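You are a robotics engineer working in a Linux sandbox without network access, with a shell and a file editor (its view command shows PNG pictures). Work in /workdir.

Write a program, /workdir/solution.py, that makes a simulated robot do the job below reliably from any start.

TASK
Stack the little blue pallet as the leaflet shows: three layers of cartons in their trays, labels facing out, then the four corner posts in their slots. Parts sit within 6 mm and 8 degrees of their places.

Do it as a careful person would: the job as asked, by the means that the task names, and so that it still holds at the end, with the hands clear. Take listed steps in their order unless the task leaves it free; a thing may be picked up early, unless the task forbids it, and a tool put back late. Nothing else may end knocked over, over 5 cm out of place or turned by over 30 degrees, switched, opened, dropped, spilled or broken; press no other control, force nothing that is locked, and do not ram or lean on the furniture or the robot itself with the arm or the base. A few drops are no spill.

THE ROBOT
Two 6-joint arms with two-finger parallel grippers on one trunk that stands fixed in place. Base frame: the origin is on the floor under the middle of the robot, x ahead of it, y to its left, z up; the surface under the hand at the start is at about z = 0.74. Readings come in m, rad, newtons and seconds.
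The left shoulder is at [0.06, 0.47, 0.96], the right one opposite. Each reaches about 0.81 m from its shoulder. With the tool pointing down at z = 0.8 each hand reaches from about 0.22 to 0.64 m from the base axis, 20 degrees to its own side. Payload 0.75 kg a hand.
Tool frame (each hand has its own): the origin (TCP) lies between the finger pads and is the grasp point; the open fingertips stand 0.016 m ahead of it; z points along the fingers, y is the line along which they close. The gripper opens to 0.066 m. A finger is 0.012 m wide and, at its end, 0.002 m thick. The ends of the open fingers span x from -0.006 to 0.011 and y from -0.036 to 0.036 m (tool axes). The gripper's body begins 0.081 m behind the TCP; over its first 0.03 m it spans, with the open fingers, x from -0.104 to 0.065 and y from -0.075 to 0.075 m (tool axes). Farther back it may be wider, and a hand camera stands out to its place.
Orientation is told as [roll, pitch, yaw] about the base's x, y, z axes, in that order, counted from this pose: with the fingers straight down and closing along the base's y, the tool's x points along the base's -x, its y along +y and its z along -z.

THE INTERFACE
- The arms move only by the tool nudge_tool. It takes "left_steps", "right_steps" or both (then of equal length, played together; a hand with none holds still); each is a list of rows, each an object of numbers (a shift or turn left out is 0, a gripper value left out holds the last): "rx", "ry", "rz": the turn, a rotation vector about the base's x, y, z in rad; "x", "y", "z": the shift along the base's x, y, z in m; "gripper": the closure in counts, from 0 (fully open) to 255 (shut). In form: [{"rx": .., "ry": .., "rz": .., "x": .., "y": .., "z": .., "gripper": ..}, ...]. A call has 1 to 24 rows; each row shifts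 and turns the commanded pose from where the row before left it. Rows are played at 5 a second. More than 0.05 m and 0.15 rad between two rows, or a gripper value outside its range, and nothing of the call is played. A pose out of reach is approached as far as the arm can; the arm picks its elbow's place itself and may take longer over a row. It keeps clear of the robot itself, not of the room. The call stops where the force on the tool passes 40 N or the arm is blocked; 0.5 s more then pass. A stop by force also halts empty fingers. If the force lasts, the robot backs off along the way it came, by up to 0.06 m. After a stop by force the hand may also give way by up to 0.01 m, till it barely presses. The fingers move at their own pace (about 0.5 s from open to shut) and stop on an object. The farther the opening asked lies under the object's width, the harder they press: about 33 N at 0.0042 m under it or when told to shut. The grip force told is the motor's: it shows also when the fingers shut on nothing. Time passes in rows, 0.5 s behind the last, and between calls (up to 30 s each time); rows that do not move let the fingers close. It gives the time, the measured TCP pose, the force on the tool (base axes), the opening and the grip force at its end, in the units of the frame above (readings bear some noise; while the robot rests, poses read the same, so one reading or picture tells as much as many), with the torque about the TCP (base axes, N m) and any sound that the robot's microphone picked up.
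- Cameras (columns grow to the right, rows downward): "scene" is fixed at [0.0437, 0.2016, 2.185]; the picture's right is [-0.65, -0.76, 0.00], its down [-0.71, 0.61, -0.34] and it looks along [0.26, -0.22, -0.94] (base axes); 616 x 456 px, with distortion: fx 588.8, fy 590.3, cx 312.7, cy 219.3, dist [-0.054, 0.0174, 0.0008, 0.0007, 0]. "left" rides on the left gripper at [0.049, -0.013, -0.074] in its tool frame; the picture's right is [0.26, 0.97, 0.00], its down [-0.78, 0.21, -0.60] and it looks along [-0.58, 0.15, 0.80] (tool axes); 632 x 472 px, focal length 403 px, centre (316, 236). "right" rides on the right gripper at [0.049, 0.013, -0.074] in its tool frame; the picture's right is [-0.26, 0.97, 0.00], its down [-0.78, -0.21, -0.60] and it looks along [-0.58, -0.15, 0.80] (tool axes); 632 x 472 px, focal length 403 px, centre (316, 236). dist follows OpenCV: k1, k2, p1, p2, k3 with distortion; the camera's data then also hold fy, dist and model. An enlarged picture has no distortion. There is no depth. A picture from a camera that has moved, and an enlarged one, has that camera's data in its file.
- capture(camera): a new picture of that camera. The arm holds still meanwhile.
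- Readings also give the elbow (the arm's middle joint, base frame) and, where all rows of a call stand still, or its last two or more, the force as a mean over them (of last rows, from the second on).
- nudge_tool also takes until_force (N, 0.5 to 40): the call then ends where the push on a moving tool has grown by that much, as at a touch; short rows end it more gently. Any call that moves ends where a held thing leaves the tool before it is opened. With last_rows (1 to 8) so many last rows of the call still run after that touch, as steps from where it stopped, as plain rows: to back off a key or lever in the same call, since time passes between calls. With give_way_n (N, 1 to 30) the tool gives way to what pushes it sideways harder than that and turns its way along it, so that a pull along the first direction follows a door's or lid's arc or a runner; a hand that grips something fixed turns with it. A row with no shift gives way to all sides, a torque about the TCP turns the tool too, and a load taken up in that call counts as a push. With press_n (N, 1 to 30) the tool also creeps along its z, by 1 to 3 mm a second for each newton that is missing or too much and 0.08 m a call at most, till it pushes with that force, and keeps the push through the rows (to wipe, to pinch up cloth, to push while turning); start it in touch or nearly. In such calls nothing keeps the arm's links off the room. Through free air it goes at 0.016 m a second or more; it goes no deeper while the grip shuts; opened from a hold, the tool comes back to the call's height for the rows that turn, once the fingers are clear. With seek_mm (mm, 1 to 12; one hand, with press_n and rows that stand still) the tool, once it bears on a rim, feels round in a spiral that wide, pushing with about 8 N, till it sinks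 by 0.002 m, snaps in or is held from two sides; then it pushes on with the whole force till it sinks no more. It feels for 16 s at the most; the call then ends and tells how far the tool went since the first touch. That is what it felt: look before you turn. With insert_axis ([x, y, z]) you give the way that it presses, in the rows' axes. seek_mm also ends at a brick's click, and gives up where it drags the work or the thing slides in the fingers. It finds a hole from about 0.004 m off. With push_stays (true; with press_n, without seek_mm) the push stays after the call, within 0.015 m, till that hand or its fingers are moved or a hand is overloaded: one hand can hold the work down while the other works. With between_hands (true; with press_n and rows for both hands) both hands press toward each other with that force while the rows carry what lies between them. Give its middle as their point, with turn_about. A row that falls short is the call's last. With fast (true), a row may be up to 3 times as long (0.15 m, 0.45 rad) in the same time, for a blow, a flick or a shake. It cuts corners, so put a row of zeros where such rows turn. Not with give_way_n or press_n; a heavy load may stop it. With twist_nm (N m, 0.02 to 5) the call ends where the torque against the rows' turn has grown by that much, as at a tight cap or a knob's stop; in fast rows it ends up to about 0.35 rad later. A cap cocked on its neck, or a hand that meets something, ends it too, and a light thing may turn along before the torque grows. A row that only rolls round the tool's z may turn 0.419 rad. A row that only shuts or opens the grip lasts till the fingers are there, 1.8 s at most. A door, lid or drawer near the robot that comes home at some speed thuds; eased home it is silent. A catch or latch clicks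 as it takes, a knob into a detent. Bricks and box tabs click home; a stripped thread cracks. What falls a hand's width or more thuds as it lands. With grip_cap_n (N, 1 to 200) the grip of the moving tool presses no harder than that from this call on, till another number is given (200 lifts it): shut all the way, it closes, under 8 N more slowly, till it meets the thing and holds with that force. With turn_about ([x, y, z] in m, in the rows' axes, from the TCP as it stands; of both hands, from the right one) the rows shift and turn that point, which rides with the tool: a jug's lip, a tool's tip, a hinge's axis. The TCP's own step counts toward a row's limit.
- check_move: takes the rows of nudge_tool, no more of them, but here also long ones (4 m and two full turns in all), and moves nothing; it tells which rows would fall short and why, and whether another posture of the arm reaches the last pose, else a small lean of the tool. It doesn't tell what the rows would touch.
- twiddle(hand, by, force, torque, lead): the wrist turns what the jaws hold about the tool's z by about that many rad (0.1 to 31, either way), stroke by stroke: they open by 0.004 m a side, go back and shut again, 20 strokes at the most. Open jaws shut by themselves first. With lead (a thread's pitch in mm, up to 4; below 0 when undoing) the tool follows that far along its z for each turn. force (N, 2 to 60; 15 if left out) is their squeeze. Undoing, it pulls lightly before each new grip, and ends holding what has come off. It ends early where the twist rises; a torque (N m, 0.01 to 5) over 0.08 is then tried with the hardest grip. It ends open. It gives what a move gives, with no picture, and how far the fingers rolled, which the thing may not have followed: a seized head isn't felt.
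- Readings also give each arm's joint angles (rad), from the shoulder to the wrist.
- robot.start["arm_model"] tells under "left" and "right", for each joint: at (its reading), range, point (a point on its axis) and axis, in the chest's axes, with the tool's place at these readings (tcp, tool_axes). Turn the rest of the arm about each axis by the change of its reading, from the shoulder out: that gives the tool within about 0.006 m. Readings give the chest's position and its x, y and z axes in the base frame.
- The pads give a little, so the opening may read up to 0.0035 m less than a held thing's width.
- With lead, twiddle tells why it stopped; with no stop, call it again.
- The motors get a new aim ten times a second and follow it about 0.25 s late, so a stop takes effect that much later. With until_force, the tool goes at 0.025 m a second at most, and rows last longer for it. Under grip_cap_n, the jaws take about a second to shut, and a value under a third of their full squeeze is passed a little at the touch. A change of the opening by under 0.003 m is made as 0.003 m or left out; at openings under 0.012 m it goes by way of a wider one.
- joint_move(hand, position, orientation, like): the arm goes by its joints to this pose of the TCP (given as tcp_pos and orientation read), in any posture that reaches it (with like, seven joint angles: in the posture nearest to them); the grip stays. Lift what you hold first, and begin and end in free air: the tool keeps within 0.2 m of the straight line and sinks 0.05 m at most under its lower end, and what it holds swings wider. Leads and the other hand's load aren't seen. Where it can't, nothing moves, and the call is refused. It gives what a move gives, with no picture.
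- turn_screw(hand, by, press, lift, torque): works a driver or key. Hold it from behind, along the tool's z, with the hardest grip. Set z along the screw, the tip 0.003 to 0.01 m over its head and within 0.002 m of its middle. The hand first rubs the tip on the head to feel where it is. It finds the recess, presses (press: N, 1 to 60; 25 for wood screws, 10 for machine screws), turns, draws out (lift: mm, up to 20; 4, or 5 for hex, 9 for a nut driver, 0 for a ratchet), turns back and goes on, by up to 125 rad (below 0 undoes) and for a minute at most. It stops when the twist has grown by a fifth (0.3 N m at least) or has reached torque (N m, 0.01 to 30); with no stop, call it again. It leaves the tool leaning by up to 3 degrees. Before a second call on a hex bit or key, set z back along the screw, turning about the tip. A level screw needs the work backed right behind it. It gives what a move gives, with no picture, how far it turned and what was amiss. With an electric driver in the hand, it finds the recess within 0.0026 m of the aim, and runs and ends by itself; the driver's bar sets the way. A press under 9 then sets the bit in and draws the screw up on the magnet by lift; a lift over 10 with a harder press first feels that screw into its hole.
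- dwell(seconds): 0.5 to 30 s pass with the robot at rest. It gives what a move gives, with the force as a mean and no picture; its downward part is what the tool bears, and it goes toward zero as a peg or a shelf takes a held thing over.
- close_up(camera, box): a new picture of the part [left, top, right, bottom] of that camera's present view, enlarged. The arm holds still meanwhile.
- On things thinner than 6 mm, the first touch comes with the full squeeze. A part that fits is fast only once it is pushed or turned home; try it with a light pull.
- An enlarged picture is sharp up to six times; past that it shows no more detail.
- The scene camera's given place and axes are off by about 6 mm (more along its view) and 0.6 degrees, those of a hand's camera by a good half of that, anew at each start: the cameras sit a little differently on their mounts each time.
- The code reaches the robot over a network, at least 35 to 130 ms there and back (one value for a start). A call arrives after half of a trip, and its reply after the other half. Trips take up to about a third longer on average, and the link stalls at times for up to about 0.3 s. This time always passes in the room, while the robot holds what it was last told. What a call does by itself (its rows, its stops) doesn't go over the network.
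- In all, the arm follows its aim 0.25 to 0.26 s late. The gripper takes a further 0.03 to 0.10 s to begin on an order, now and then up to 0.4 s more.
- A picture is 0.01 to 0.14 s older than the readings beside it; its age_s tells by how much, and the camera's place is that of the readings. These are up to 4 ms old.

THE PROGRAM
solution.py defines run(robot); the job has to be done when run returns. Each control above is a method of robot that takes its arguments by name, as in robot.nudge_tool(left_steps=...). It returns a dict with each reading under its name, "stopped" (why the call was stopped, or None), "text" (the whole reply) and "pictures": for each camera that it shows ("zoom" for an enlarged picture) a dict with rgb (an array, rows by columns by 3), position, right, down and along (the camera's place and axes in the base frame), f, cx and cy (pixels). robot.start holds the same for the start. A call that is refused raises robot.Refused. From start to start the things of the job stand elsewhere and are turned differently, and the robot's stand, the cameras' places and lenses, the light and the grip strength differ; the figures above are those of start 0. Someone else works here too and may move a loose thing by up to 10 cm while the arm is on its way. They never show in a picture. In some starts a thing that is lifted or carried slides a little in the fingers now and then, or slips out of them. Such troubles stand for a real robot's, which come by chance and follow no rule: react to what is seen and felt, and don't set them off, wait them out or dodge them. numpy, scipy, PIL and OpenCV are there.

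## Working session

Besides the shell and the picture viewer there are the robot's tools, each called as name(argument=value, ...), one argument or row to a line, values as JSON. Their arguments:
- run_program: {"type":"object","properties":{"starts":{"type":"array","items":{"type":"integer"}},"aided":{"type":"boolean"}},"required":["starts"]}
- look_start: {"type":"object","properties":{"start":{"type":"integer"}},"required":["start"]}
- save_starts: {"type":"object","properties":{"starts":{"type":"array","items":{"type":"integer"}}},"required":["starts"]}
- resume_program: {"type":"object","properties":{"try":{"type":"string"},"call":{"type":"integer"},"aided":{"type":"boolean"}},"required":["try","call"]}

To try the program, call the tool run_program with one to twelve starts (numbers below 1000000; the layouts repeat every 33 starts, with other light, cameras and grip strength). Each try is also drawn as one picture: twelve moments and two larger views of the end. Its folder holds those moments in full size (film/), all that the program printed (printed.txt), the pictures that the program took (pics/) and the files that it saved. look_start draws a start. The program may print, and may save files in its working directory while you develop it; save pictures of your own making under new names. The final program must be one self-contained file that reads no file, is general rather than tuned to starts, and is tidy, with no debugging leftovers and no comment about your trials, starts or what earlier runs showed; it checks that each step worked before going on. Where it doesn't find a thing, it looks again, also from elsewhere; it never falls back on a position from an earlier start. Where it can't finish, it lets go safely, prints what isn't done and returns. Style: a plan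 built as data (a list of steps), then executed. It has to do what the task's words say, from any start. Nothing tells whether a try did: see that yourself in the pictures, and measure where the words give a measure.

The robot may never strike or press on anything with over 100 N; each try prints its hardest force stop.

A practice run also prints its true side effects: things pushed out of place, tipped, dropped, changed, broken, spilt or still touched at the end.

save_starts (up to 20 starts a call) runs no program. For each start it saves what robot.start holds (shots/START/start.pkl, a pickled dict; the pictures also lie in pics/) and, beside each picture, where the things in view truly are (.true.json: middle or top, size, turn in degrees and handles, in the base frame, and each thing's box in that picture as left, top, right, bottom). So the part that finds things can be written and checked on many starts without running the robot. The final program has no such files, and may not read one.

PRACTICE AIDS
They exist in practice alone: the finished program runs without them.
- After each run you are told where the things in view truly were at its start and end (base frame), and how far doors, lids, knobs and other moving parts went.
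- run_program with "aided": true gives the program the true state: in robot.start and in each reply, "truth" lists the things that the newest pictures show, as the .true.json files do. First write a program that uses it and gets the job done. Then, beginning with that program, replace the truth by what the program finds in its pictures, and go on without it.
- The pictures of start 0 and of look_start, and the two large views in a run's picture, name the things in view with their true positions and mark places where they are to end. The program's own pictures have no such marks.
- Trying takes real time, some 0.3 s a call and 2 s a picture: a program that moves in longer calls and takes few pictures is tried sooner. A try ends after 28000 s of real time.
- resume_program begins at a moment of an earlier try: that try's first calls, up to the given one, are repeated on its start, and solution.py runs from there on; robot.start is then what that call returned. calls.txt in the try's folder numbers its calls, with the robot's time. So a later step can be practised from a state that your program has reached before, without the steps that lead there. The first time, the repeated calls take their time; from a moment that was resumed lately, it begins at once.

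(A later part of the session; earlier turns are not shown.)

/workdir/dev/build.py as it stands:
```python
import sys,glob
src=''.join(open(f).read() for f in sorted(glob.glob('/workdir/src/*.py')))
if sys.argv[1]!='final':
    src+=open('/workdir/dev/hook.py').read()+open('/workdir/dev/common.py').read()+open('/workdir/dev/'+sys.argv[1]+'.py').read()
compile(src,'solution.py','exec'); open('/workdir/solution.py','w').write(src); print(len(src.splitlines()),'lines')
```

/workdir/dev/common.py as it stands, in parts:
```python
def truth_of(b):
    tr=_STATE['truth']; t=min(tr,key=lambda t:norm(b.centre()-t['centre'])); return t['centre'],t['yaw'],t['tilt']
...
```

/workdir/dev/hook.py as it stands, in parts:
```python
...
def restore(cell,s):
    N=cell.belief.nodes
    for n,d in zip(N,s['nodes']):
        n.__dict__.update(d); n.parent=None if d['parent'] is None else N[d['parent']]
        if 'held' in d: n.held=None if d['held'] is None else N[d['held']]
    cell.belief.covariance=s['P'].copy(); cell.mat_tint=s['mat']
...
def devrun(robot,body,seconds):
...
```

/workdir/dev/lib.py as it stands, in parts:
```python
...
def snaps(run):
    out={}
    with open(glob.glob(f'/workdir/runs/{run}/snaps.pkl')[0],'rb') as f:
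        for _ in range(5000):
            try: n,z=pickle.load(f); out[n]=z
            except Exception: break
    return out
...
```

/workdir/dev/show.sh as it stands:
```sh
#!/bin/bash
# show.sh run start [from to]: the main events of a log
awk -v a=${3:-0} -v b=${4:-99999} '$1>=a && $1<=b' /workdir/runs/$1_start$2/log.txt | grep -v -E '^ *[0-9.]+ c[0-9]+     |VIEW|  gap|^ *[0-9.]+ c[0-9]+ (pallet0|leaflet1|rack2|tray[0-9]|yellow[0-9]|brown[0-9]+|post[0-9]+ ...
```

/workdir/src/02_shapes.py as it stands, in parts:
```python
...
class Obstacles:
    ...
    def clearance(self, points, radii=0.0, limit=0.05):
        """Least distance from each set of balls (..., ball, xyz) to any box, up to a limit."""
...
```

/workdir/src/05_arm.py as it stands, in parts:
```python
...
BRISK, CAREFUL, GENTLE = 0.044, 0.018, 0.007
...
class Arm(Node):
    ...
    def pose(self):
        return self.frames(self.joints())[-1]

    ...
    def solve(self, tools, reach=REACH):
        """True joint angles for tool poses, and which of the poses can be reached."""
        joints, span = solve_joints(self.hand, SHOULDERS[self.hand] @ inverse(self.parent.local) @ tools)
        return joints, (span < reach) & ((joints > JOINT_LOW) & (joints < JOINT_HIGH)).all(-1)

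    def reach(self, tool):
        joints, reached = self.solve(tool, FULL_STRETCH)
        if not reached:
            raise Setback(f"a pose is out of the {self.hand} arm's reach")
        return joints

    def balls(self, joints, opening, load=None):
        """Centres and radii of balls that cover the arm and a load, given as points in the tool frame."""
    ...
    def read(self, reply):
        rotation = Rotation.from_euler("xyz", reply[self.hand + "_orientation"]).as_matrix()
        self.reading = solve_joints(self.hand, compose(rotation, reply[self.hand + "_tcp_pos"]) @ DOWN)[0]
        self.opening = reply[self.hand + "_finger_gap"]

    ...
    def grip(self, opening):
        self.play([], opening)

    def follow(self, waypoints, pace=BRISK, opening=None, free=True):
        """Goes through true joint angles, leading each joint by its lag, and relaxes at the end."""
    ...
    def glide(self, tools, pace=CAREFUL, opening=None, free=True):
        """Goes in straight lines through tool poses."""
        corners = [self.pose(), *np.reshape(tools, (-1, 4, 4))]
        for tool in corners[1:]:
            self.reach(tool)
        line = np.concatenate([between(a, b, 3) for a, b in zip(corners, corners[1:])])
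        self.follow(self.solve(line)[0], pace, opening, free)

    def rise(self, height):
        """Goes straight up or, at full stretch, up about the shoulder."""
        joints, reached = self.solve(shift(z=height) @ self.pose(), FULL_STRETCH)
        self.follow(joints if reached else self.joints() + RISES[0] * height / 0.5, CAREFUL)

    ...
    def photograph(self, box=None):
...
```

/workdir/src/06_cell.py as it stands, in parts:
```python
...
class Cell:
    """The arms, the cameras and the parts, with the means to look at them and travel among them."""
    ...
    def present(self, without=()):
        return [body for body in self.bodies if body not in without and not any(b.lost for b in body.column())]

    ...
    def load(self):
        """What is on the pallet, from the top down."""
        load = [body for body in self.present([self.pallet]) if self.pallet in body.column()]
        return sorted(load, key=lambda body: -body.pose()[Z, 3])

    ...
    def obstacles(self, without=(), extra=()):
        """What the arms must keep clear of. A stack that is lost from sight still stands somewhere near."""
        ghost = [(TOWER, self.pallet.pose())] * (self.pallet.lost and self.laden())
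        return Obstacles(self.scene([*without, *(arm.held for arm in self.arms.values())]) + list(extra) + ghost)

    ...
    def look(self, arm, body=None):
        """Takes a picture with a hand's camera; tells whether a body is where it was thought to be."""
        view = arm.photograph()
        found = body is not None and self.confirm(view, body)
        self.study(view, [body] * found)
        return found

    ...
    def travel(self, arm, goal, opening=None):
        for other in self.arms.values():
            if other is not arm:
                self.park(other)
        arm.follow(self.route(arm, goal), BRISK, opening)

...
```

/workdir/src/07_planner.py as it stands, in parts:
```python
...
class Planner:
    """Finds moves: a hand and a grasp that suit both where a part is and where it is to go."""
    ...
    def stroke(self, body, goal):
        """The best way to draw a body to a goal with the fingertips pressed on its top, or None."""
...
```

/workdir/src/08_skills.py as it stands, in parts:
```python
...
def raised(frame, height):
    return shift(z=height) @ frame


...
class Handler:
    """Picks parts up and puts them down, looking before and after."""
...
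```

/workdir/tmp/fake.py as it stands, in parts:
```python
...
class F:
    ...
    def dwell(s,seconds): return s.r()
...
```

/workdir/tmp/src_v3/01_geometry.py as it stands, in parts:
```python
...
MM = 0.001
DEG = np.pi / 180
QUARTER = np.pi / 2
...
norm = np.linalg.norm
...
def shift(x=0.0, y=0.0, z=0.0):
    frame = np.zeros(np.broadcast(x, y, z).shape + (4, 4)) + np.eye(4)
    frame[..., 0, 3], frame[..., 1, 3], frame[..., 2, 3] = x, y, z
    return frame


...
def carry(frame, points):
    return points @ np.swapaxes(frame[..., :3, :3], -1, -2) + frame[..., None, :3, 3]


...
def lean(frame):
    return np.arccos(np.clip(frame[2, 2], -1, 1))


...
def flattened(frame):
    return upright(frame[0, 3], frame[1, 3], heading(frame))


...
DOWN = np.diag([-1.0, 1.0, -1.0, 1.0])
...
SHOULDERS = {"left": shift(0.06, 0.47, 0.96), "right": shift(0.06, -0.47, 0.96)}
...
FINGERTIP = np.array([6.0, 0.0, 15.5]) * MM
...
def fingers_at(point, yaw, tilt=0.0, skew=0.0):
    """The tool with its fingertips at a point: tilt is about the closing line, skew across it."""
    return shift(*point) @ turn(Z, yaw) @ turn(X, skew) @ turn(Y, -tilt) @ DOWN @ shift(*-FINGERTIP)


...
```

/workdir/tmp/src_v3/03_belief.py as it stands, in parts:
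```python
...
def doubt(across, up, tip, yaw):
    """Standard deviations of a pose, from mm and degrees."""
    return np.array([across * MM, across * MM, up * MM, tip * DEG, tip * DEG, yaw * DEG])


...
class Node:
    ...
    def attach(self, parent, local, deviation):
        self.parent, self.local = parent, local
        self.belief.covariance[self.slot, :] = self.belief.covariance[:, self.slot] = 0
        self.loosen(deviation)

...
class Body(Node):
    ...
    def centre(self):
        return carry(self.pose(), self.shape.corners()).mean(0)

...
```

```bash
cd /workdir && cat > dev/exp_far.py <<'EOF'
def _snap(run,n):
    with open(f'/workdir/runs/{run}/snaps.pkl','rb') as f:
        for _ in range(3000):
            k,z=_pk.load(f)
            if k==n: return _pk.loads(_zl.decompress(z))['s']
def resumed(robot,run,n,start):
    st=_pk.load(open(f'/workdir/shots/{start%33}/start.pkl','rb')); robot.start=st
    cell=Cell(robot); restore(cell,_snap(run,n)); return cell
def body(robot):
    pallet=robot.start.get('clock',0)<400 if 'clock' in robot.start else None
    r=robot.dwell(seconds=.5); pallet=r['clock']<400
    cell=resumed(robot,*(('019_start213',35,213) if pallet else ('019_start33',88,33)))
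    P=Planner(cell); H=Handler(cell,P); arm=cell.arms['right']
    b=cell.pallet if pallet else cell.bodies[7]
    def F(): 
        r=robot.dwell(seconds=.5); arm.read(r); return np.array(r['right_force'])
    for over in (9,14,20,28):
        goal=shift(*(np.array([-.04,-.03]) if pallet else np.array([-.04,.014])))@b.pose()
        st=P.stroke(b,goal); tools=st.tools; arm=st.arm
        cell.travel(arm,arm.reach(raised(tools[0],.04)),.05); cell.look(arm,b); c0=truth_of(b)
        arm.glide(raised(tools[0],0.012),opening=st.opening); f0=F()
        arm.follow(arm.solve(np.array([raised(tools[0],0.004),raised(tools[0],-over*MM)]))[0],CAREFUL,free=False); z0=(arm.pose()-tools[0])[2,3]; f1=F()
        tip0=carry(arm.pose(),FINGERTIP[None])[0]
        arm.follow(arm.solve(raised(tools,-over*MM))[0],0.012,free=False); moved=(arm.pose()-tools[0])[:3,3]; f2=F()
        tip1=carry(arm.pose(),FINGERTIP[None])[0]
        arm.rise(.04); arm.photograph(); c1=truth_of(b)
        print('over',over,'tilt %.0f'%(lean(tools[0]@DOWN)/DEG),'z0 %.1f'%(z0/MM),'tip z %.1f %.1f'%(tip0[2]/MM,tip1[2]/MM),'hand',moved/MM,'thing',(np.array(c1[0])-c0[0])/MM,'F',f0,f1,f2)
        b.attach(None,flattened(shift(*(np.array(c1[0])-c0[0]))@b.pose()),doubt(3,.3,.15,8))
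def run(robot): devrun(robot,body,400)
EOF
python dev/build.py exp_far
```

```text
2095 lines
```

resume_program(
  try="019_start213",
  call=101,
  aided=true,
)

```text
start 213: the program ran to its end; ended at 254 s after 41 calls; force stops 0; side effects: none; picture: runs/020_start213/film.png
truly, at the start (base frame, m): model pallet middle [0.591, 0.029, 0.755], turned -103.0 degrees; layer tray middle [0.589, 0.224, 0.747], turned -91.0 degrees; small carton middle [0.455, -0.211, 0.76], turned 66.0 degrees; small carton middle [0.349, -0.151, 0.76], turned -27.0 degrees; small carton middle [0.514, 0.479, 0.76], turned 37.0 degrees; small carton middle [0.398, 0.476, 0.76], turned -73.0 degrees; layer tray middle [0.579, -0.169, 0.747], turned 0.0 degrees; small carton middle [0.466, -0.336, 0.76], turned 135.0 degrees; small carton middle [0.417, -0.449, 0.76], turned 167.0 degrees; small carton middle [0.351, -0.346, 0.76], turned -77.0 degrees; small carton middle [0.351, -0.247, 0.76], turned -20.0 degrees; layer tray middle [0.711, 0.452, 0.747], turned -174.0 degrees; small carton middle [0.426, 0.196, 0.76], turned -144.0 degrees; small carton middle [0.41, 0.367, 0.76], turned -27.0 degrees; small carton middle [0.357, -0.046, 0.76], turned 171.0 degrees; small carton middle [0.369, 0.059, 0.76], turned 3.0 degrees
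truly, at the end (base frame, m): model pallet middle [0.455, -0.087, 0.755], turned -104.0 degrees; layer tray middle [0.589, 0.224, 0.747], turned -91.0 degrees; small carton middle [0.558, -0.232, 0.76], turned 30.0 degrees; small carton middle [0.435, -0.557, 0.76], turned -30.0 degrees; small carton middle [0.514, 0.479, 0.76], turned 37.0 degrees; small carton middle [0.398, 0.476, 0.76], turned -73.0 degrees; layer tray middle [0.582, -0.483, 0.747], turned -30.0 degrees; small carton middle [0.466, -0.336, 0.76], turned 135.0 degrees; small carton middle [0.417, -0.449, 0.76], turned 167.0 degrees; small carton middle [0.351, -0.346, 0.76], turned -77.0 degrees; small carton middle [0.351, -0.247, 0.76], turned -20.0 degrees; layer tray middle [0.711, 0.452, 0.747], turned -174.0 degrees; small carton middle [0.426, 0.196, 0.76], turned -144.0 degrees; small carton middle [0.41, 0.367, 0.76], turned -27.0 degrees; small carton middle [0.336, -0.582, 0.76], turned -60.0 degrees; small carton middle [0.369, 0.059, 0.76], turned 3.0 degrees
over 9 tilt 40 z0 -0.3 tip z 772.6 772.7 hand [-41.77 -32.81  -0.13] thing [-38. -33.   0.] F [3.6 2.2 0.1] [3.2 4.4 3. ] [3.7 2.5 3.3]
over 14 tilt 25 z0 -0.4 tip z 771.8 772.3 hand [-38.83 -31.19   0.14] thing [-33. -29.   0.] F [-3.1 -1.7 -0.7] [3.6 4.4 7.4] [2.7 1.7 5.2]
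over 20 tilt 15 z0 -0.4 tip z 770.9 771.5 hand [-35.61 -27.68   0.13] thing [-34. -28.   0.] F [-4.7 -3.7 -1. ] [-7.9 -7.1  9.2] [ 4.5  3.8 10.6]
over 28 tilt 0 z0 0.8 tip z 770.6 771.0 hand [-29.89 -24.44   1.44] thing [-31. -26.   0.] F [ 6.3  6.  -2.3] [ 0.1 -1.3 20.7] [ 7.2  4.4 17.5]
real 51 s, cpu 2 s, 8 pictures
```

resume_program(
  try="019_start33",
  call=293,
  aided=true,
)

```text
start 33: the program ran to its end; ended at 598 s after 41 calls; force stops 0; side effects: none; picture: runs/021_start33/film.png
truly, at the start (base frame, m): model pallet middle [0.54, -0.07, 0.755], turned -82.0 degrees; layer tray middle [0.611, 0.117, 0.747], turned -87.0 degrees; small carton middle [0.345, -0.118, 0.76], turned -36.0 degrees; small carton middle [0.387, -0.233, 0.76], turned 163.0 degrees; small carton middle [0.519, 0.348, 0.76], turned 160.0 degrees; small carton middle [0.409, 0.369, 0.76], turned 113.0 degrees; layer tray middle [0.608, -0.282, 0.747], turned -97.0 degrees; small carton middle [0.757, -0.388, 0.76], turned -106.0 degrees; small carton middle [0.372, -0.463, 0.76], turned -20.0 degrees; small carton middle [0.479, -0.249, 0.76], turned 87.0 degrees; small carton middle [0.412, -0.362, 0.76], turned -136.0 degrees; layer tray middle [0.667, 0.344, 0.747], turned -92.0 degrees; small carton middle [0.462, 0.217, 0.76], turned -63.0 degrees; small carton middle [0.34, -0.021, 0.76], turned 6.0 degrees; small carton middle [0.462, 0.09, 0.76], turned -99.0 degrees; small carton middle [0.376, 0.085, 0.76], turned 115.0 degrees
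truly, at the end (base frame, m): model pallet middle [0.371, -0.09, 0.755], turned -81.0 degrees; layer tray middle [0.37, -0.09, 0.82], turned -81.0 degrees; small carton middle [0.354, -0.135, 0.793], turned 10.0 degrees; small carton middle [0.519, 0.348, 0.76], turned 160.0 degrees; small carton middle [0.409, 0.369, 0.76], turned 113.0 degrees; layer tray middle [0.37, -0.09, 0.777], turned 9.0 degrees; small carton middle [0.757, -0.388, 0.76], turned -106.0 degrees; small carton middle [0.409, -0.061, 0.836], turned 99.0 degrees; small carton middle [0.331, -0.119, 0.836], turned -81.0 degrees; small carton middle [0.4, -0.129, 0.836], turned 9.0 degrees; layer tray middle [0.667, 0.344, 0.747], turned -92.0 degrees; small carton middle [0.462, 0.217, 0.76], turned -63.0 degrees; small carton middle [0.385, -0.043, 0.793], turned -171.0 degrees; small carton middle [0.462, 0.09, 0.76], turned -99.0 degrees; small carton middle [0.323, -0.075, 0.793], turned -81.0 degrees; corner post middle [0.622, -0.504, 0.832], turned -95.0 degrees
over 9 tilt 50 z0 -1.7 tip z 781.8 771.8 hand [-46.59  14.92 -11.55] thing [0. 0. 0.] F [-3.  -1.2 -0.4] [-6.4 -2.4  2.5] [ 5.9  1.6 -2.2]
over 14 tilt 50 z0 -2.0 tip z 781.9 768.4 hand [-46.78  15.75 -15.41] thing [0. 0. 0.] F [ 0.8 -0.1 -0.7] [4.  2.2 2.9] [ 5.7  1.8 -2. ]
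over 20 tilt 50 z0 -2.3 tip z 781.8 762.4 hand [-47.1   15.17 -21.47] thing [0. 0. 0.] F [-4.7 -1.7  0.2] [7.3 2.4 6.1] [ 5.9  1.9 -3. ]
over 28 tilt 50 z0 -2.4 tip z 781.8 755.8 hand [-46.72  15.38 -28.14] thing [0. 0. 0.] F [ 5.8  1.9 -1.5] [5.1 1.  9.2] [ 2.8 -0.5 -1.7]
real 35 s, cpu 2 s, 8 pictures
```

```bash
cd /workdir && cat > dev/exp_far.py <<'EOF'
def _snap(run,n):
    with open(f'/workdir/runs/{run}/snaps.pkl','rb') as f:
        for _ in range(3000):
            k,z=_pk.load(f)
            if k==n: return _pk.loads(_zl.decompress(z))['s']
def resumed(robot,run,n,start):
    st=_pk.load(open(f'/workdir/shots/{start%33}/start.pkl','rb')); robot.start=st
    cell=Cell(robot); restore(cell,_snap(run,n)); return cell
def body(robot):
    cell=resumed(robot,'019_start33',88,33)
    P=Planner(cell); H=Handler(cell,P); arm=cell.arms['right']
    b=cell.bodies[7]
    def F(): 
        r=robot.dwell(seconds=.5); arm.read(r); return np.array(r['right_force'])
    for kind,t in (('tilt',40),('tilt',30),('rev',40),('skew',45),('hook',50),('tilt',25),('tilt',20),('tilt',35),('tilt',15),('tilt',25),('rev',30),('rev',20)):
        p=b.pose(); out=p[:3,3]-SHOULDERS['right'][:3,3]; out[2]=0; d=norm(out); out/=d; yaw=np.arctan2(out[1],out[0]); top=p[:3,3]+[0,0,.04]; over=12; op=0.
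        if kind=='tilt': T=fingers_at(top-.005*out+[0,0,.005*np.sin(t*DEG)],yaw,t*DEG)
        if kind=='rev': T=fingers_at(top-.0*out+[0,0,.005*np.sin(t*DEG)],yaw+np.pi-.3,-t*DEG)
        if kind=='skew':
            op=.034; T=fingers_at(top-.008*out,yaw+QUARTER,0,-t*DEG)
            if T[:3,2]@out<0: T=fingers_at(top-.008*out,yaw+QUARTER,0,t*DEG)
            T=T@shift(y=-op/2*np.sign(T[2,1]))
        if kind=='hook': T=fingers_at(top+.034*out+[0,0,.003],yaw,t*DEG); over=9
        tools=shift(*np.outer(-.018*out,np.linspace(0,1,3)))@T
        j,ok=arm.solve(np.concatenate([tools,raised(tools[:1],.03)]),.603)
        room=cell.obstacles([b]).clearance(*arm.balls(j,op)).min()
        if not ok.all() or room<.004: print(kind,t,'d %.3f'%d,'not possible',ok,room); continue
        cell.travel(arm,arm.reach(raised(tools[0],.03)),.05); cell.look(arm,b); c0=truth_of(b)
        arm.glide(raised(tools[0],0.012),opening=op); f0=F()
        arm.follow(arm.solve(np.array([raised(tools[0],0.004),raised(tools[0],-over*MM)]))[0],CAREFUL,free=False); z0=(arm.pose()-tools[0])[2,3]; f1=F()
        arm.follow(arm.solve(raised(tools,-over*MM))[0],0.012,free=False); moved=(arm.pose()-tools[0])[:3,3]; f2=F()
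        arm.rise(.04); arm.grip(.06); arm.photograph(); c1=truth_of(b)
        print(kind,t,'d %.3f'%d,'z0 %.1f'%(z0/MM),'hand %.1f z %.1f'%(-moved@out/MM,moved[2]/MM),'thing %.1f'%(-(np.array(c1[0])-c0[0])@out/MM),'yaw',c1[1]-c0[1],'Fz',f1[2],f2[2])
        b.attach(None,flattened(shift(*(np.array(c1[0])-c0[0]))@b.pose()),doubt(3,.3,.15,8))
def run(robot): devrun(robot,body,400)
EOF
python dev/build.py exp_far
```

```text
2101 lines
```

resume_program(
  try="019_start33",
  call=293,
  aided=true,
)

```text
start 33: the program ran to its end; ended at 537 s after 0 calls; force stops 0; side effects: none; picture: runs/022_start33/film.png
truly, at the start (base frame, m): model pallet middle [0.54, -0.07, 0.755], turned -82.0 degrees; layer tray middle [0.611, 0.117, 0.747], turned -87.0 degrees; small carton middle [0.345, -0.118, 0.76], turned -36.0 degrees; small carton middle [0.387, -0.233, 0.76], turned 163.0 degrees; small carton middle [0.519, 0.348, 0.76], turned 160.0 degrees; small carton middle [0.409, 0.369, 0.76], turned 113.0 degrees; layer tray middle [0.608, -0.282, 0.747], turned -97.0 degrees; small carton middle [0.757, -0.388, 0.76], turned -106.0 degrees; small carton middle [0.372, -0.463, 0.76], turned -20.0 degrees; small carton middle [0.479, -0.249, 0.76], turned 87.0 degrees; small carton middle [0.412, -0.362, 0.76], turned -136.0 degrees; layer tray middle [0.667, 0.344, 0.747], turned -92.0 degrees; small carton middle [0.462, 0.217, 0.76], turned -63.0 degrees; small carton middle [0.34, -0.021, 0.76], turned 6.0 degrees; small carton middle [0.462, 0.09, 0.76], turned -99.0 degrees; small carton middle [0.376, 0.085, 0.76], turned 115.0 degrees
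truly, at the end (base frame, m): model pallet middle [0.371, -0.09, 0.755], turned -81.0 degrees; layer tray middle [0.37, -0.09, 0.82], turned -81.0 degrees; small carton middle [0.519, 0.348, 0.76], turned 160.0 degrees; small carton middle [0.409, 0.369, 0.76], turned 113.0 degrees; layer tray middle [0.37, -0.09, 0.777], turned 9.0 degrees; small carton middle [0.757, -0.388, 0.76], turned -106.0 degrees; small carton middle [0.409, -0.061, 0.836], turned 99.0 degrees; small carton middle [0.331, -0.119, 0.836], turned -81.0 degrees; small carton middle [0.4, -0.129, 0.836], turned 9.0 degrees; layer tray middle [0.667, 0.344, 0.747], turned -92.0 degrees; small carton middle [0.462, 0.217, 0.76], turned -63.0 degrees; small carton middle [0.462, 0.09, 0.76], turned -99.0 degrees; corner post middle [0.622, -0.504, 0.832], turned -95.0 degrees; corner post middle [0.628, -0.445, 0.832], turned -5.0 degrees; corner post middle [0.569, -0.44, 0.832], turned 85.0 degrees; corner post middle [0.564, -0.498, 0.832], turned 175.0 degrees
tilt 40 d 0.705 not possible [ True  True  True  True] -0.00843756640057007
tilt 30 d 0.705 not possible [False  True  True  True] 0.005559915475226884
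rev 40 d 0.705 not possible [ True  True  True  True] -0.015770483764224224
skew 45 d 0.705 not possible [ True False False  True] -0.017907184633544505
hook 50 d 0.705 not possible [ True  True  True  True] -0.011306791316976449
tilt 25 d 0.705 not possible [False False  True False] 0.01668978385344235
tilt 20 d 0.705 not possible [False False False False] 0.02284186010881157
tilt 35 d 0.705 not possible [ True  True  True  True] -0.003120167073888007
tilt 15 d 0.705 not possible [False False False False] 0.017016251820924352
tilt 25 d 0.705 not possible [False False  True False] 0.01668978385344235
rev 30 d 0.705 not possible [False  True  True  True] -0.0020455159027198792
rev 20 d 0.705 not possible [False False False False] 0.007104268584538467
real 0 s, cpu 1 s, 0 pictures
```

```bash
cd /workdir && python - <<'EOF'
s=open('dev/exp_far.py').read()
a=s.index("def body(robot):"); 
s=s[:a]+'''def body(robot):
    cell=resumed(robot,'019_start33',88,33)
    P=Planner(cell); H=Handler(cell,P); arm=cell.arms['left']
    b=min([b for b in cell.present() if b.kind=='brown'],key=lambda b:norm(b.centre()[:2]-[.462,.217]))
    def F(): 
        r=robot.dwell(seconds=.5); arm.read(r); return np.array(r['left_force'])
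    way=1
    for kind,t in (('tilt',50),('tilt',40),('tilt',30),('tilt',20),('rev',40),('rev',25),('skew',45),('skew',55),('hook',50),('tilt',45),('tilt',35),('tilt',25),('tilt',10)):
        p=b.pose(); out=p[:3,3]-SHOULDERS['left'][:3,3]; out=p[:3,1]*np.sign(p[:3,1]@out); yaw=np.arctan2(out[1],out[0]); top=p[:3,3]+[0,0,.04]; over=12; op=0.
        if kind=='tilt': T=fingers_at(top-.003*out+[0,0,.005*np.sin(t*DEG)],yaw,t*DEG)
        if kind=='rev': T=fingers_at(top+.004*out+[0,0,.009*np.sin(t*DEG)],yaw+np.pi,-t*DEG)
        if kind=='skew':
            op=.036; T=fingers_at(top-.010*out,yaw+QUARTER,0,-t*DEG)
            if T[:3,2]@out<0: T=fingers_at(top-.010*out,yaw+QUARTER,0,t*DEG)
            T=T@shift(y=-op/2*np.sign(T[2,1]))
        if kind=='hook': T=fingers_at(top+.034*out+[0,0,.000],yaw,t*DEG); over=9
        w=1 if kind in('skew','hook') else way
        tools=shift(*np.outer(-.016*w*out,np.linspace(0,1,3)))@T
        j,ok=arm.solve(np.concatenate([tools,raised(tools[:1],.03)]),.603)
        room=cell.obstacles([b]).clearance(*arm.balls(j,op)).min()
        if not ok.all() or room<.003: print(kind,t,'not possible',ok,room,j[0]); continue
        cell.travel(arm,arm.reach(raised(tools[0],.03)),.05); cell.look(arm,b); c0=truth_of(b)
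        arm.glide(raised(tools[0],0.012),opening=op); f0=F()
        arm.follow(arm.solve(np.array([raised(tools[0],0.004),raised(tools[0],-over*MM)]))[0],CAREFUL,free=False); z0=(arm.pose()-tools[0])[2,3]; f1=F()
        arm.follow(arm.solve(raised(tools,-over*MM))[0],0.012,free=False); moved=(arm.pose()-tools[0])[:3,3]; f2=F()
        arm.rise(.04); arm.grip(.06); arm.photograph(); c1=truth_of(b); got=-(np.array(c1[0])-c0[0])@out/MM
        print(kind,t,'z0 %.1f'%(z0/MM),'hand %.1f z %.1f'%(-moved@out/MM,moved[2]/MM),'thing %.1f'%got,'yaw',c1[1]-c0[1],'Fz',f1[2],f2[2])
        if abs(got)>5: way=-np.sign(got)
        b.attach(None,flattened(shift(*(np.array(c1[0])-c0[0]))@b.pose()),doubt(3,.3,.15,8))
def run(robot): devrun(robot,body,400)
'''
open('dev/exp_far.py','w').write(s)
EOF
python dev/build.py exp_far
```

```text
2104 lines
```

resume_program(
  try="019_start33",
  call=293,
  aided=true,
)

```text
start 33: the program ran to its end; ended at 737 s after 146 calls; force stops 0; side effects: none; picture: runs/023_start33/film.png
truly, at the start (base frame, m): model pallet middle [0.54, -0.07, 0.755], turned -82.0 degrees; layer tray middle [0.611, 0.117, 0.747], turned -87.0 degrees; small carton middle [0.345, -0.118, 0.76], turned -36.0 degrees; small carton middle [0.387, -0.233, 0.76], turned 163.0 degrees; small carton middle [0.519, 0.348, 0.76], turned 160.0 degrees; small carton middle [0.409, 0.369, 0.76], turned 113.0 degrees; layer tray middle [0.608, -0.282, 0.747], turned -97.0 degrees; small carton middle [0.757, -0.388, 0.76], turned -106.0 degrees; small carton middle [0.372, -0.463, 0.76], turned -20.0 degrees; small carton middle [0.479, -0.249, 0.76], turned 87.0 degrees; small carton middle [0.412, -0.362, 0.76], turned -136.0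 degrees; layer tray middle [0.667, 0.344, 0.747], turned -92.0 degrees; small carton middle [0.462, 0.217, 0.76], turned -63.0 degrees; small carton middle [0.34, -0.021, 0.76], turned 6.0 degrees; small carton middle [0.462, 0.09, 0.76], turned -99.0 degrees; small carton middle [0.376, 0.085, 0.76], turned 115.0 degrees
truly, at the end (base frame, m): model pallet middle [0.371, -0.09, 0.755], turned -81.0 degrees; layer tray middle [0.37, -0.09, 0.82], turned -81.0 degrees; small carton middle [0.519, 0.348, 0.76], turned 160.0 degrees; small carton middle [0.409, 0.369, 0.76], turned 113.0 degrees; layer tray middle [0.37, -0.09, 0.777], turned 9.0 degrees; small carton middle [0.757, -0.388, 0.76], turned -106.0 degrees; small carton middle [0.409, -0.061, 0.836], turned 99.0 degrees; small carton middle [0.331, -0.119, 0.836], turned -81.0 degrees; small carton middle [0.4, -0.129, 0.836], turned 9.0 degrees; layer tray middle [0.667, 0.344, 0.747], turned -92.0 degrees; small carton middle [0.471, 0.174, 0.76], turned -67.0 degrees; small carton middle [0.461, 0.086, 0.76], turned -99.0 degrees; corner post middle [0.622, -0.504, 0.832], turned -95.0 degrees; corner post middle [0.628, -0.445, 0.832], turned -5.0 degrees; corner post middle [0.569, -0.44, 0.832], turned 85.0 degrees; corner post middle [0.564, -0.498, 0.832], turned 175.0 degrees
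tilt 50 z0 -1.3 hand 14.2 z -1.4 thing 0.0 yaw 0.0 Fz 8.7 6.8
tilt 40 z0 -1.3 hand 7.9 z -1.1 thing 8.5 yaw 0.0 Fz 9.1 8.4
tilt 30 z0 -1.1 hand -10.1 z -0.8 thing -11.0 yaw -1.0 Fz 12.0 10.7
tilt 20 z0 -0.3 hand 4.0 z -0.3 thing 5.8 yaw 0.0 Fz 9.2 8.0
rev 40 z0 -0.6 hand -10.5 z -0.7 thing -11.3 yaw -1.0 Fz 10.7 11.3
rev 25 z0 -0.1 hand 5.2 z 0.1 thing 6.2 yaw 0.0 Fz 9.2 6.8
skew 45 z0 -1.4 hand 9.1 z 1.2 thing -1.5 yaw 0.0 Fz 9.7 8.7
skew 55 z0 -1.8 hand 8.4 z 0.5 thing -0.1 yaw 0.0 Fz 10.7 9.7
hook 50 z0 -4.1 hand 12.5 z -3.6 thing 13.8 yaw 0.0 Fz 3.9 2.4
tilt 45 z0 -1.2 hand -19.7 z -0.9 thing -0.5 yaw -1.0 Fz 7.5 8.8
tilt 35 z0 -0.8 hand -9.4 z -0.8 thing -9.7 yaw -1.0 Fz 10.6 9.2
tilt 25 z0 -0.5 hand 3.7 z -0.2 thing 4.9 yaw 1.0 Fz 10.0 5.8
tilt 10 z0 0.1 hand 3.2 z 0.3 thing 5.4 yaw -1.0 Fz 11.4 7.0
real 148 s, cpu 5 s, 26 pictures
```

```bash
cd /workdir && awk '$1>=465 && $1<=483' runs/019_start393/log.txt | cut -c1-130 | grep -v -E 'leaflet|rack2' | tail -40; awk '$1>=460 && $1<=479' runs/019_start427/log.txt | cut -c1-130 | grep -v -E 'leaflet|rack2' | tail -22;  awk '$1>=2180 && $1<=2196' runs/019_start318/log.txt | cut -c1-130 | grep -v -E 'leaflet|rack2' | tail -22
```

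```text
 473.5 c247 VIEW 70 cam left
 473.5 c247     tray3     ok sh 1.00 su 1.00 L 212 chi  2.0 [-0.31  0.56 -0.42 -0.01  0.08  0.07]
 473.5 c247     tray5     ok sh 0.97 su 0.90 L 226 chi  1.1 [ 0.11  0.25  0.13 -0.03 -0.   -0.06]
 478.4 c250   gap 1.8
 482.0 c252 VIEW 71 cam left
 482.0 c252     tray3     ok sh 1.00 su 1.00 L  55 chi  0.3 [-0.34  0.24  0.22 -0.05  0.13 -0.28]
 482.0 c252 SETBACK the stack does not show where it should be
 482.0 c252 SETDOWN [0.36 0.15]
 469.4 c244 VIEW 74 cam left
 469.4 c244     tray3     ok sh 1.00 su 1.00 L 208 chi  0.2 [-0.16 -0.08 -0.15 -0.01  0.04  0.02]
 469.4 c244     tray5     ok sh 0.80 su 0.44 L 185 chi  3.1 [ 0.44  0.18  0.42 -0.07  0.06 -0.05]
 474.4 c247   gap 1.9
 478.4 c249 VIEW 75 cam left
 478.4 c249     tray3     ok sh 0.74 su 0.67 L  48 chi  0.4 [-0.34  0.3   0.29 -0.06  0.14 -0.27]
 478.4 c249 SETBACK the stack does not show where it should be
 478.4 c249 SETDOWN [0.36 0.1 ]
2187.3 c1214 VIEW 339 cam left
2187.3 c1214     tray4     ok sh 1.00 su 1.00 L 211 chi  0.3 [ 0.22 -0.03  0.02  0.02 -0.03  0.03]
2187.3 c1214     yellow9   ok sh 0.91 su 0.63 L 307 chi  0.5 [-0.16 -0.12 -0.08  0.04 -0.    0.02]
2187.3 c1214     yellow6   ok sh 0.87 su 0.59 L  83 chi  1.1 [-0.1   0.16  0.26  0.01 -0.01  0.03]
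2192.5 c1217   gap 1.8
2195.4 c1219 VIEW 340 cam left
2195.4 c1219     tray4     ok sh 1.00 su 1.00 L  49 chi  0.0 [ 0.06  0.06  0.06 -0.01  0.01  0.05]
2195.4 c1219 SETBACK the stack does not show where it should be
2195.4 c1219 SETDOWN [0.51 0.07]
```

```bash
cd /workdir && W=150 dev/show.sh 019 103 1036 1360 | head -50; awk '$1>=1165 && $1<=1186' runs/019_start103/log.txt | cut -c1-130 | grep -E 'VIEW|pallet|LOSE'; W=150 dev/show.sh 019 355 1148 1370 | head -40
```

```text
1036.8 c585   stack tray5[-0.7  0.7 -0.8] brown16[-23.7 -43.   -1. ] brown14[-42.8  25.2  -0.8] brown10[ 42.4 -23.6  -1.3] brown13[22.9 42.8 -1.1]
1036.8 c585 STEP carton 1 of layer 2
1036.8 c586 PICK right brown16 [ 0.42 -0.09] tilt 0 
1052.8 c594 SETDOWN [ 0.41 -0.25]
1066.5 c602   released brown16 [-0.1   0.66  0.01  0.   -0.02  0.16]
1066.5 c603 PICK right brown14 [ 0.36 -0.13] tilt 12 
1079.4 c609 SETDOWN [ 0.36 -0.33]
1089.6 c616   released brown14 [-0.57 -0.5   0.07 -0.    0.02 -0.23]
1089.6 c617 PICK right brown10 [ 0.38 -0.03] tilt 0 
1107.5 c623 SETDOWN [ 0.46 -0.4 ]
1123.3 c631   released brown10 [ 1.06 -0.52  0.    0.   -0.01 -0.23]
1123.3 c632 PICK right brown13 [ 0.32 -0.07] tilt 0 
1141.0 c640 SETDOWN [ 0.38 -0.48]
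1153.7 c648   released brown13 [ 0.4   0.34  0.06 -0.    0.01  0.29]
1153.7 c649 PICK right tray5 [ 0.37 -0.08] tilt 0 
1170.2 c657 SETDOWN [ 0.58 -0.5 ]
1184.7 c666   released tray5 [-0.78  1.64 -0.16  0.03 -0.12 -0.42]
1184.7 c667 LOSE pallet0
1184.7 c667 LOSE brown16
1184.7 c667 ADOPT pallet0 False [ 0.55 -0.21]
1184.7 c667 ADOPT brown16 True [ 0.45 -0.32]
1184.7 c667 SEARCH ['pallet0']
1191.9 c669 ADOPT pallet0 False [ 0.26 -0.25]
1201.0 c672 ADOPT pallet0 False [ 0.55 -0.21]
1201.0 c673 ADOPT pallet0 True [ 0.55 -0.21]
1201.0 c674 LOSE rack2
1237.1 c694 ADOPT rack2 False [ 0.64 -0.38]
1280.8 c717 ADOPT rack2 False [ 0.65 -0.37]
1309.4 c734 SEARCHED ['rack2']
1309.4 c734 PICK right yellow7 [ 0.51 -0.23] tilt 0 
1342.0 c754   released yellow7 [-0.76  0.14  0.12  0.11  0.09 -0.23]
1355.1 c760 ADOPT rack2 False [ 0.62 -0.38]
1357.2 c762 ADOPT rack2 False [ 0.62 -0.38]
1357.2 c762   stack tray4[-3.5 -1.9 -0.6] yellow8[-47.9 -25.6  -0.4] yellow9[ 20.6 -45.7  -0.6] yellow6[41.5 20.5 -0.7] yellow7[-24.4  41.   -0.8]
1357.2 c762 STEP tray 2
1357.2 c763 PICK right yellow8 [ 0.57 -0.27] tilt 0 
1177.0 c660 VIEW 184 cam right
1184.7 c666 VIEW 185 cam right
1184.7 c667 VIEW 186 cam scene
1184.7 c667     pallet0   NO sh 0.00 su 0.16 L 572 chi  0.0 [ 0.  0.  0.  0.  0. -0.]
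1184.7 c667 LOSE pallet0
1184.7 c667 LOSE brown16
1184.7 c667     pallet0   NO sh 0.49 su 0.48 L 382 chi  0.0 [-5.45 -8.14 -0.    0.   -0.   -2.2 ]
1184.7 c667 ADOPT pallet0 False [ 0.55 -0.21]
1184.7 c667 SEARCH ['pallet0']
1148.5 c663   released brown17 [ 1.57  0.59  0.01 -0.01  0.01 -0.08]
1148.5 c664 PICK right tray4 [ 0.37 -0.11] tilt 0 
1161.4 c669 SETDOWN [ 0.53 -0.55]
1178.9 c677   released tray4 [-0.7   1.03 -0.14  0.07  0.05 -0.24]
1178.9 c678 PICK right yellow9 [ 0.39 -0.15] tilt 0 
1199.7 c685 SETDOWN [ 0.38 -0.58]
1217.9 c694   released yellow9 [ 0.6   0.86  0.04 -0.   -0.02 -0.32]
1217.9 c695 PICK right yellow6 [ 0.33 -0.13] tilt 12 
1233.7 c702 SETDOWN [ 0.61 -0.3 ]
1245.0 c710   released yellow6 [ 0.72  0.49 -0.03 -0.02  0.01 -0.29]
1245.0 c711 PICK right yellow8 [ 0.42 -0.08] tilt 0 
1256.3 c716 SETDOWN [ 0.63 -0.43]
1269.2 c725   released yellow8 [-0.08 -0.7  -0.02 -0.01  0.01  0.07]
1269.2 c726 PICK right yellow7 [ 0.35 -0.06] tilt 12 
1288.9 c734 SETDOWN [0.33 0.07]
1301.1 c741   released yellow7 [ 0.56  0.58 -0.06  0.01 -0.12 -0.25]
1301.1 c742 PICK right tray5 [ 0.37 -0.11] tilt 0 
1316.9 c751 LOSE pallet0
1316.9 c751 SETBACK the tray has slid too far in the fingers
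1319.3 c752 SETBACK no hand can take the part
1322.2 c753 SETBACK no hand can take the part
1322.2 c753 SETBACK no hand can take the part
1322.2 c753 SETBACK no hand can take the part
1322.2 c753 SETBACK no hand can take the part
1322.2 c753 SETBACK no hand can take the part
1322.2 c753 SETBACK no hand can take the part
1360.2 c773 STOPPED stopped in row 4 (right hand): the held thing left the tool; the commanded pose is now the measured one clock: 1360.2
1360.2 c773 SETBACK the right arm was stopped: stopped in row 4 (right hand): the held thing left the tool; the commanded pose is now the measured one
1360.2 c773 SUMMARY - - - - - - - - - - - - - - - - - - -
```

```bash
cd /workdir && cat tmp/slides.py; python tmp/slides.py | tail -30; W=150 dev/show.sh 019 68 1000 1400
```

```text
import glob,re,numpy as np
for f in sorted(glob.glob('/workdir/runs/01[4-9]_start*/log.txt')):
    held=None; out=[]; n=0
    for l in open(f):
        m=re.search(r'PICK \w+ (\w+)',l)
        if m: cand=m.group(1); held=None
        if '  gap' in l and 'finger' not in l: held=cand; n+=1
        if 'released' in l or 'SETBACK' in l: held=None
        if 'SOUND' in l: out.append('SOUND '+l[:8])
        m=re.match(r' *([\d.]+) c\d+ +(\w+) +(ok|NO) sh.*\[(.*)\]',l)
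        if m and m.group(2)==held:
            v=np.array(m.group(4).split(),float)
            if m.group(3)=='NO' or np.abs(v[:3]).max()>3 or np.abs(v[3:]).max()>3: out.append(f"{m.group(1)} {held} {m.group(3)} {np.round(v,1).tolist()}")
    print(f.split('/')[3],n,'picks',len(out)); [print('    ',o) for o in out[:5]]
     151.6 brown13 NO [1.9, -0.1, -1.8, 0.1, -0.8, -0.1]
     151.6 brown13 ok [-3.0, -0.2, -7.5, -0.4, 2.1, -0.0]
     1713.8 tray5 NO [0.1, -0.0, 0.0, -0.0, 0.0, 0.0]
019_start33 12 picks 2
     478.4 yellow6 NO [-1.8, 0.1, -1.9, -0.1, 1.5, -0.1]
     478.4 yellow6 ok [2.6, 0.6, -6.3, 0.8, -1.3, -0.2]
019_start355 35 picks 8
     427.4 tray5 NO [-2.2, -1.3, 0.2, 0.0, 0.1, 0.6]
     455.8 tray5 NO [-0.1, 0.1, 0.1, 0.0, -0.0, 0.1]
     605.0 yellow7 NO [-0.7, 0.2, -2.2, -0.4, 2.4, 1.2]
     605.0 yellow7 ok [0.2, 2.9, -0.2, 0.0, -0.1, 7.0]
     691.5 tray4 ok [-3.3, -0.5, 0.2, 0.0, 0.0, 0.1]
019_start393 27 picks 7
     126.0 brown10 NO [1.1, 0.3, 0.7, -0.7, 0.5, -1.0]
     126.0 brown10 ok [1.5, -2.8, 1.9, -6.0, -0.1, -1.4]
     409.2 brown12 NO [0.4, -0.2, 0.2, 0.6, -0.5, -0.1]
     409.2 brown12 ok [-5.3, 3.5, 2.7, 6.1, 0.5, -3.3]
     695.8 yellow9 NO [-0.2, 0.0, 0.2, -0.1, 0.2, -0.1]
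019_start427 30 picks 5
     531.3 tray3 NO [0.0, 0.0, -0.0, -0.0, 0.0, 0.0]
     1024.3 post19 ok [-3.1, 0.1, -0.2, 0.0, 1.1, -0.0]
     1128.0 post18 ok [-0.6, -3.4, 0.8, -0.1, 0.6, -1.0]
     1158.8 post18 ok [0.7, -4.2, -0.5, -1.4, -0.3, -0.0]
     1201.1 post21 ok [-3.4, -0.0, 1.0, 0.0, -0.4, 0.6]
019_start68 36 picks 14
     226.3 brown15 NO [-0.2, 0.1, 0.0, 0.0, -0.0, 0.0]
     226.3 brown15 NO [-0.2, 0.1, 0.1, 0.0, -0.0, 0.0]
     256.0 brown10 NO [-0.0, 0.1, -0.0, -0.1, 0.0, -0.0]
     256.0 brown10 ok [1.2, 0.0, -5.5, 0.2, -1.5, 0.1]
     401.8 tray4 NO [0.0, 0.0, 0.0, -0.0, -0.0, 0.0]
1015.8 c582   released post19 [0.02 0.03 1.3  0.13 0.07 0.51]
1018.7 c584   stack tray5[ 0.2 -0.5  0. ] brown12[23.9 41.6  0.2] brown16[ 42.7 -24.2  -0.2] brown11[-43.5  23.9   0.1] brown17[-21.8 -44.2   0.2]
1018.7 c584 STEP post 2
1018.7 c585 PICK right post20 [ 0.6  -0.39] tilt 12 
1034.5 c593 SETBACK the post cannot be lined up with its slot
1037.0 c594 SETDOWN [ 0.3  -0.25]
1052.1 c602   released post20 [ 0.81 -0.12  1.07  0.24 -0.31 -0.52]
1061.2 c606   stack tray5[ 0.3 -0.4 -0. ] brown12[24.  41.7  0.1] brown11[-43.8  24.2  -0.1] brown16[ 42.8 -24.2  -0.1] brown17[-21.7 -44.1   0.2]
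1061.2 c607 PICK right post20 [ 0.31 -0.27] tilt 12 
1091.5 c623   released post20 [-0.55 -0.48  1.32  0.18 -0.09 -0.11]
1098.8 c627   stack tray5[-0.   0.2 -0.2] brown12[23.8 42.2  0.1] brown11[-44.1  24.8  -0.1] brown16[ 42.8 -23.7  -0.1] brown17[-21.7 -43.6   0.2]
1098.8 c627 STEP post 3
1098.8 c628 PICK right post18 [ 0.65 -0.32] tilt 18 ROUGH
1111.3 c634 SETDOWN [ 0.56 -0.25]
1123.9 c643   released post18 [ 1.12  2.75  0.69 -0.   -0.39  0.25]
1123.9 c644 PICK right post18 [ 0.54 -0.26] tilt 12 
1172.1 c676   released post18 [ 0.13 -0.27  1.68  0.25 -0.28 -0.2 ]
1175.6 c678   stack tray5[ 0.1  0.2 -0.2] brown12[24.  42.  -0.2] brown16[ 42.8 -23.7  -0.4] brown11[-44.   24.9  -0.1] brown17[-21.7 -44.1  -0.8]
1175.6 c678 STEP carton 2 of layer 2
1175.6 c679 PICK right brown12 [ 0.32 -0.1 ] tilt 12 
1192.7 c685 SETDOWN [ 0.38 -0.28]
1204.3 c692   released brown12 [ 1.27  0.19  0.08 -0.    0.02  0.27]
1204.3 c692 STEP tray 2
1204.3 c693 PICK right brown16 [ 0.38 -0.06] tilt 0 
1220.5 c699 SETDOWN [ 0.51 -0.23]
1237.7 c708   released brown16 [-0.76 -1.67  0.03 -0.01  0.02  0.14]
1237.7 c709 PICK right brown11 [ 0.36 -0.16] tilt 0 
1248.7 c714 SETDOWN [ 0.46 -0.35]
1258.5 c721   released brown11 [-1.82 -0.62  0.04 -0.01  0.01  0.28]
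1258.5 c722 PICK right brown17 [ 0.42 -0.11] tilt 0 
1270.8 c727 SETDOWN [ 0.38 -0.43]
1284.6 c735   released brown17 [ 0.02 -0.56  0.06 -0.    0.01  0.43]
1284.6 c736 PICK right tray5 [ 0.37 -0.11] tilt 0 
1301.0 c744 SETDOWN [ 0.51 -0.53]
1312.6 c751   released tray5 [ 0.59  0.06 -0.01  0.02  0.   -0.16]
1312.6 c752 PICK right yellow9 [ 0.33 -0.08] tilt 12 
1328.5 c759 SETDOWN [ 0.36 -0.58]
1341.7 c767   released yellow9 [ 0.79  0.22  0.07  0.   -0.02  0.17]
1341.7 c768 PICK right yellow8 [ 0.34 -0.15] tilt 0 
1356.7 c775 STOPPED stopped in row 6 (right hand): the held thing left the tool; the commanded pose is now the measured one clock: 1356.7
1356.7 c775 SETBACK the right arm was stopped: stopped in row 6 (right hand): the held thing left the tool; the commanded pose is now the measured one
1356.7 c775 LOSE yellow8
1361.5 c779   stack tray4[ 0.1 -0.6  0.2] yellow6[-44.4 -25.1  -0.2] yellow7[ 22.1 -43.4  -0.1]
1361.5 c779 STEP carton 1 of layer 2
1361.5 c780 SEARCH ['yellow8']
```

```bash
cd /workdir && python tmp/slides.py | grep -E 'picks|ok' | awk '/picks/{print} /ok/{print}' | tail -75; sed -i 's/out\[:5\]/[o for o in out if " ok " in o][:9]/' tmp/slides.py
```

```text
014_start2 0 picks 0
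014_start7 0 picks 0
015_start12 0 picks 0
015_start5 0 picks 0
015_start7 0 picks 0
015_start9 0 picks 0
016_start1 4 picks 5
016_start12 31 picks 12
016_start3 1 picks 2
016_start5 36 picks 17
016_start7 6 picks 2
016_start9 5 picks 3
017_start0 12 picks 1
017_start1 13 picks 0
017_start11 14 picks 2
     387.2 brown13 ok [-4.4, -1.7, 3.5, -4.0, 1.7, 1.6]
017_start14 17 picks 1
017_start2 15 picks 0
017_start3 15 picks 6
017_start4 0 picks 0
017_start6 17 picks 1
017_start7 12 picks 1
017_start9 27 picks 0
018_start1 0 picks 0
018_start6 0 picks 0
019_start103 46 picks 14
     432.4 brown12 ok [-5.8, 5.2, 2.7, 6.5, 0.9, -5.4]
019_start138 14 picks 1
019_start176 33 picks 4
     840.5 brown14 ok [-3.7, 8.6, -1.8, 9.1, -0.8, -9.3]
019_start213 34 picks 24
     1539.1 post20 ok [2.6, -4.6, -0.1, -1.6, -0.9, -0.4]
019_start248 5 picks 0
019_start282 63 picks 10
019_start318 65 picks 9
     118.8 brown12 ok [-1.9, -0.4, -4.8, -0.8, 0.6, 0.0]
     151.6 brown13 ok [-3.0, -0.2, -7.5, -0.4, 2.1, -0.0]
019_start33 12 picks 2
     478.4 yellow6 ok [2.6, 0.6, -6.3, 0.8, -1.3, -0.2]
019_start355 35 picks 8
     605.0 yellow7 ok [0.2, 2.9, -0.2, 0.0, -0.1, 7.0]
     691.5 tray4 ok [-3.3, -0.5, 0.2, 0.0, 0.0, 0.1]
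019_start393 27 picks 7
     126.0 brown10 ok [1.5, -2.8, 1.9, -6.0, -0.1, -1.4]
     409.2 brown12 ok [-5.3, 3.5, 2.7, 6.1, 0.5, -3.3]
019_start427 30 picks 5
     1024.3 post19 ok [-3.1, 0.1, -0.2, 0.0, 1.1, -0.0]
     1128.0 post18 ok [-0.6, -3.4, 0.8, -0.1, 0.6, -1.0]
     1158.8 post18 ok [0.7, -4.2, -0.5, -1.4, -0.3, -0.0]
     1201.1 post21 ok [-3.4, -0.0, 1.0, 0.0, -0.4, 0.6]
019_start68 36 picks 14
     256.0 brown10 ok [1.2, 0.0, -5.5, 0.2, -1.5, 0.1]
```

```bash
cd /workdir && W=250 dev/show.sh 019 318 374 600; awk '$1>=465 && $1<=474' runs/019_start318/log.txt | cut -c1-130 | tail -22;  W=200 dev/show.sh 019 427 835 880; W=200 dev/show.sh 019 427 1080 1130
```

```text
 386.3 c213 PICK left brown16 [0.66 0.06] tilt 51 ROUGH
 400.2 c219 SETDOWN [0.3  0.05]
 400.2 c219 SETBACK a pose is out of the left arm's reach
 400.2 c219 SETDOWN [0.33 0.05]
 413.9 c227   released brown16 [ 0.85  1.17  0.11 -0.05  0.07  4.85]
 426.3 c232   stack tray3[-0.6  0.4  0.2] brown12[20.7 44.1  0.2] brown13[ 42.8 -22.9   0.6]
 426.3 c233 PICK right brown16 [0.33 0.05] tilt 0 
 454.7 c250   released brown16 [-1.1  -0.36  0.08  0.12  0.02  0.08]
 457.2 c252   stack tray3[-0.4  0.4  0.3] brown12[20.6 44.   0.3] brown13[ 42.9 -23.    0.6] brown16[-22.  -42.5   0.3]
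 457.2 c252 STEP carton 4 of layer 1
 457.2 c253 PICK left brown15 [0.35 0.2 ] tilt 0 
 473.3 c257 STOPPED stopped in row 5 (left hand): the force on the tool passed its limit at 46 N (the readings are from after the stop); the commanded pose is now the measured one clock: 473.3
 473.3 c257 SETBACK the left arm was stopped: stopped in row 5 (left hand): the force on the tool passed its limit at 46 N (the readings are from after the stop); the commanded pose is now the measured one
 487.7 c264   stack tray3[-0.5  0.4  0.3] brown12[20.7 44.1  0.3] brown13[ 43.  -23.    0.6] brown16[-22.1 -42.5   0.3]
 487.7 c265 PICK left brown15 [0.35 0.2 ] tilt 0 
 509.5 c273 SETDOWN [0.3  0.02]
 523.3 c281   released brown15 [ 0.72  0.59  0.01  0.01  0.   -0.05]
 523.3 c282 PICK right brown15 [0.3  0.02] tilt 0 
 565.5 c305   released brown15 [-1.45 -0.25  0.02 -0.03 -0.19  0.  ]
 571.9 c309   stack tray3[-0.5  0.3  0.3] brown12[22.3 43.6  0.5] brown13[ 43.  -22.9   0.6] brown15[-44.2  24.8   0.3] brown16[-21.3 -45.1   0.4]
 571.9 c309 STEP tray 2
 571.9 c310 PICK left tray4 [0.63 0.22] tilt 24 
 591.0 c318 SETBACK the stack does not show where it should be
 591.0 c318 SETDOWN [0.36 0.07]
 471.3 c256 VIEW 77 cam left
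 471.3 c256     brown15   ok sh 0.97 su 0.93 L 276 chi  1.4 [ 0.18  0.46  0.28 -0.   -0.02  0.01]
 471.3 c256     pallet0   ok sh 1.00 su 1.00 L  55 chi  0.6 [ 0.06 -0.13 -0.22 -0.02  0.04 -0.04]
 471.3 c256     brown17   ok sh 1.00 su 1.00 L 135 chi  0.3 [-0.04  0.14  0.11  0.01  0.01 -0.01]
 473.3 c257 STOPPED stopped in row 5 (left hand): the force on the tool passed its limit at 46 N (the readings are from after the 
 473.3 c257 SETBACK the left arm was stopped: stopped in row 5 (left hand): the force on the tool passed its limit at 46 N (the re
 844.0 c464   released brown10 [-0.2   2.12  0.04 -0.09  0.24 -0.12]
 847.0 c466   stack tray5[-0.   0.3  1.2] brown17[22.5 42.9  0.8] brown10[ 41.5 -22.5   0.8]
 847.0 c466 STEP carton 3 of layer 3
 847.0 c467 PICK left brown14 [0.66 0.2 ] tilt 22 ROUGH
 862.4 c473 SETDOWN [0.3  0.07]
 862.4 c473 SETBACK a pose is out of the left arm's reach
 862.4 c473 SETDOWN [0.33 0.07]
 877.7 c482   released brown14 [-1.23 -4.18  0.06  0.1   0.01 -0.39]
1085.7 c617   stack tray5[0.1 0.3 0.8] brown17[22.5 43.7  0.7] brown11[-43.   22.1   0.9] brown14[-21.1 -42.9   1.2] brown10[ 43.4 -21.9   1. ]
1085.7 c617 STEP post 3
1085.7 c618 PICK right post21 [ 0.66 -0.3 ] tilt 24 
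1095.1 c621 SETBACK the post has to be taken in another way
1099.7 c624   stack tray5[0.2 0.1 0.7] brown17[22.7 43.5  0.6] brown11[-42.9  22.    0.9] brown14[-21.  -43.1   1.2] brown10[ 43.4 -22.1   1. ]
1099.7 c625 PICK right post18 [ 0.63 -0.25] tilt 18 ROUGH
1114.4 c633 SETDOWN [ 0.53 -0.2 ]
1128.0 c643   released post18 [-0.05  2.21  0.79 -0.07  0.64 -0.35]
1128.0 c644 PICK right post18 [ 0.52 -0.21] tilt 12 
```

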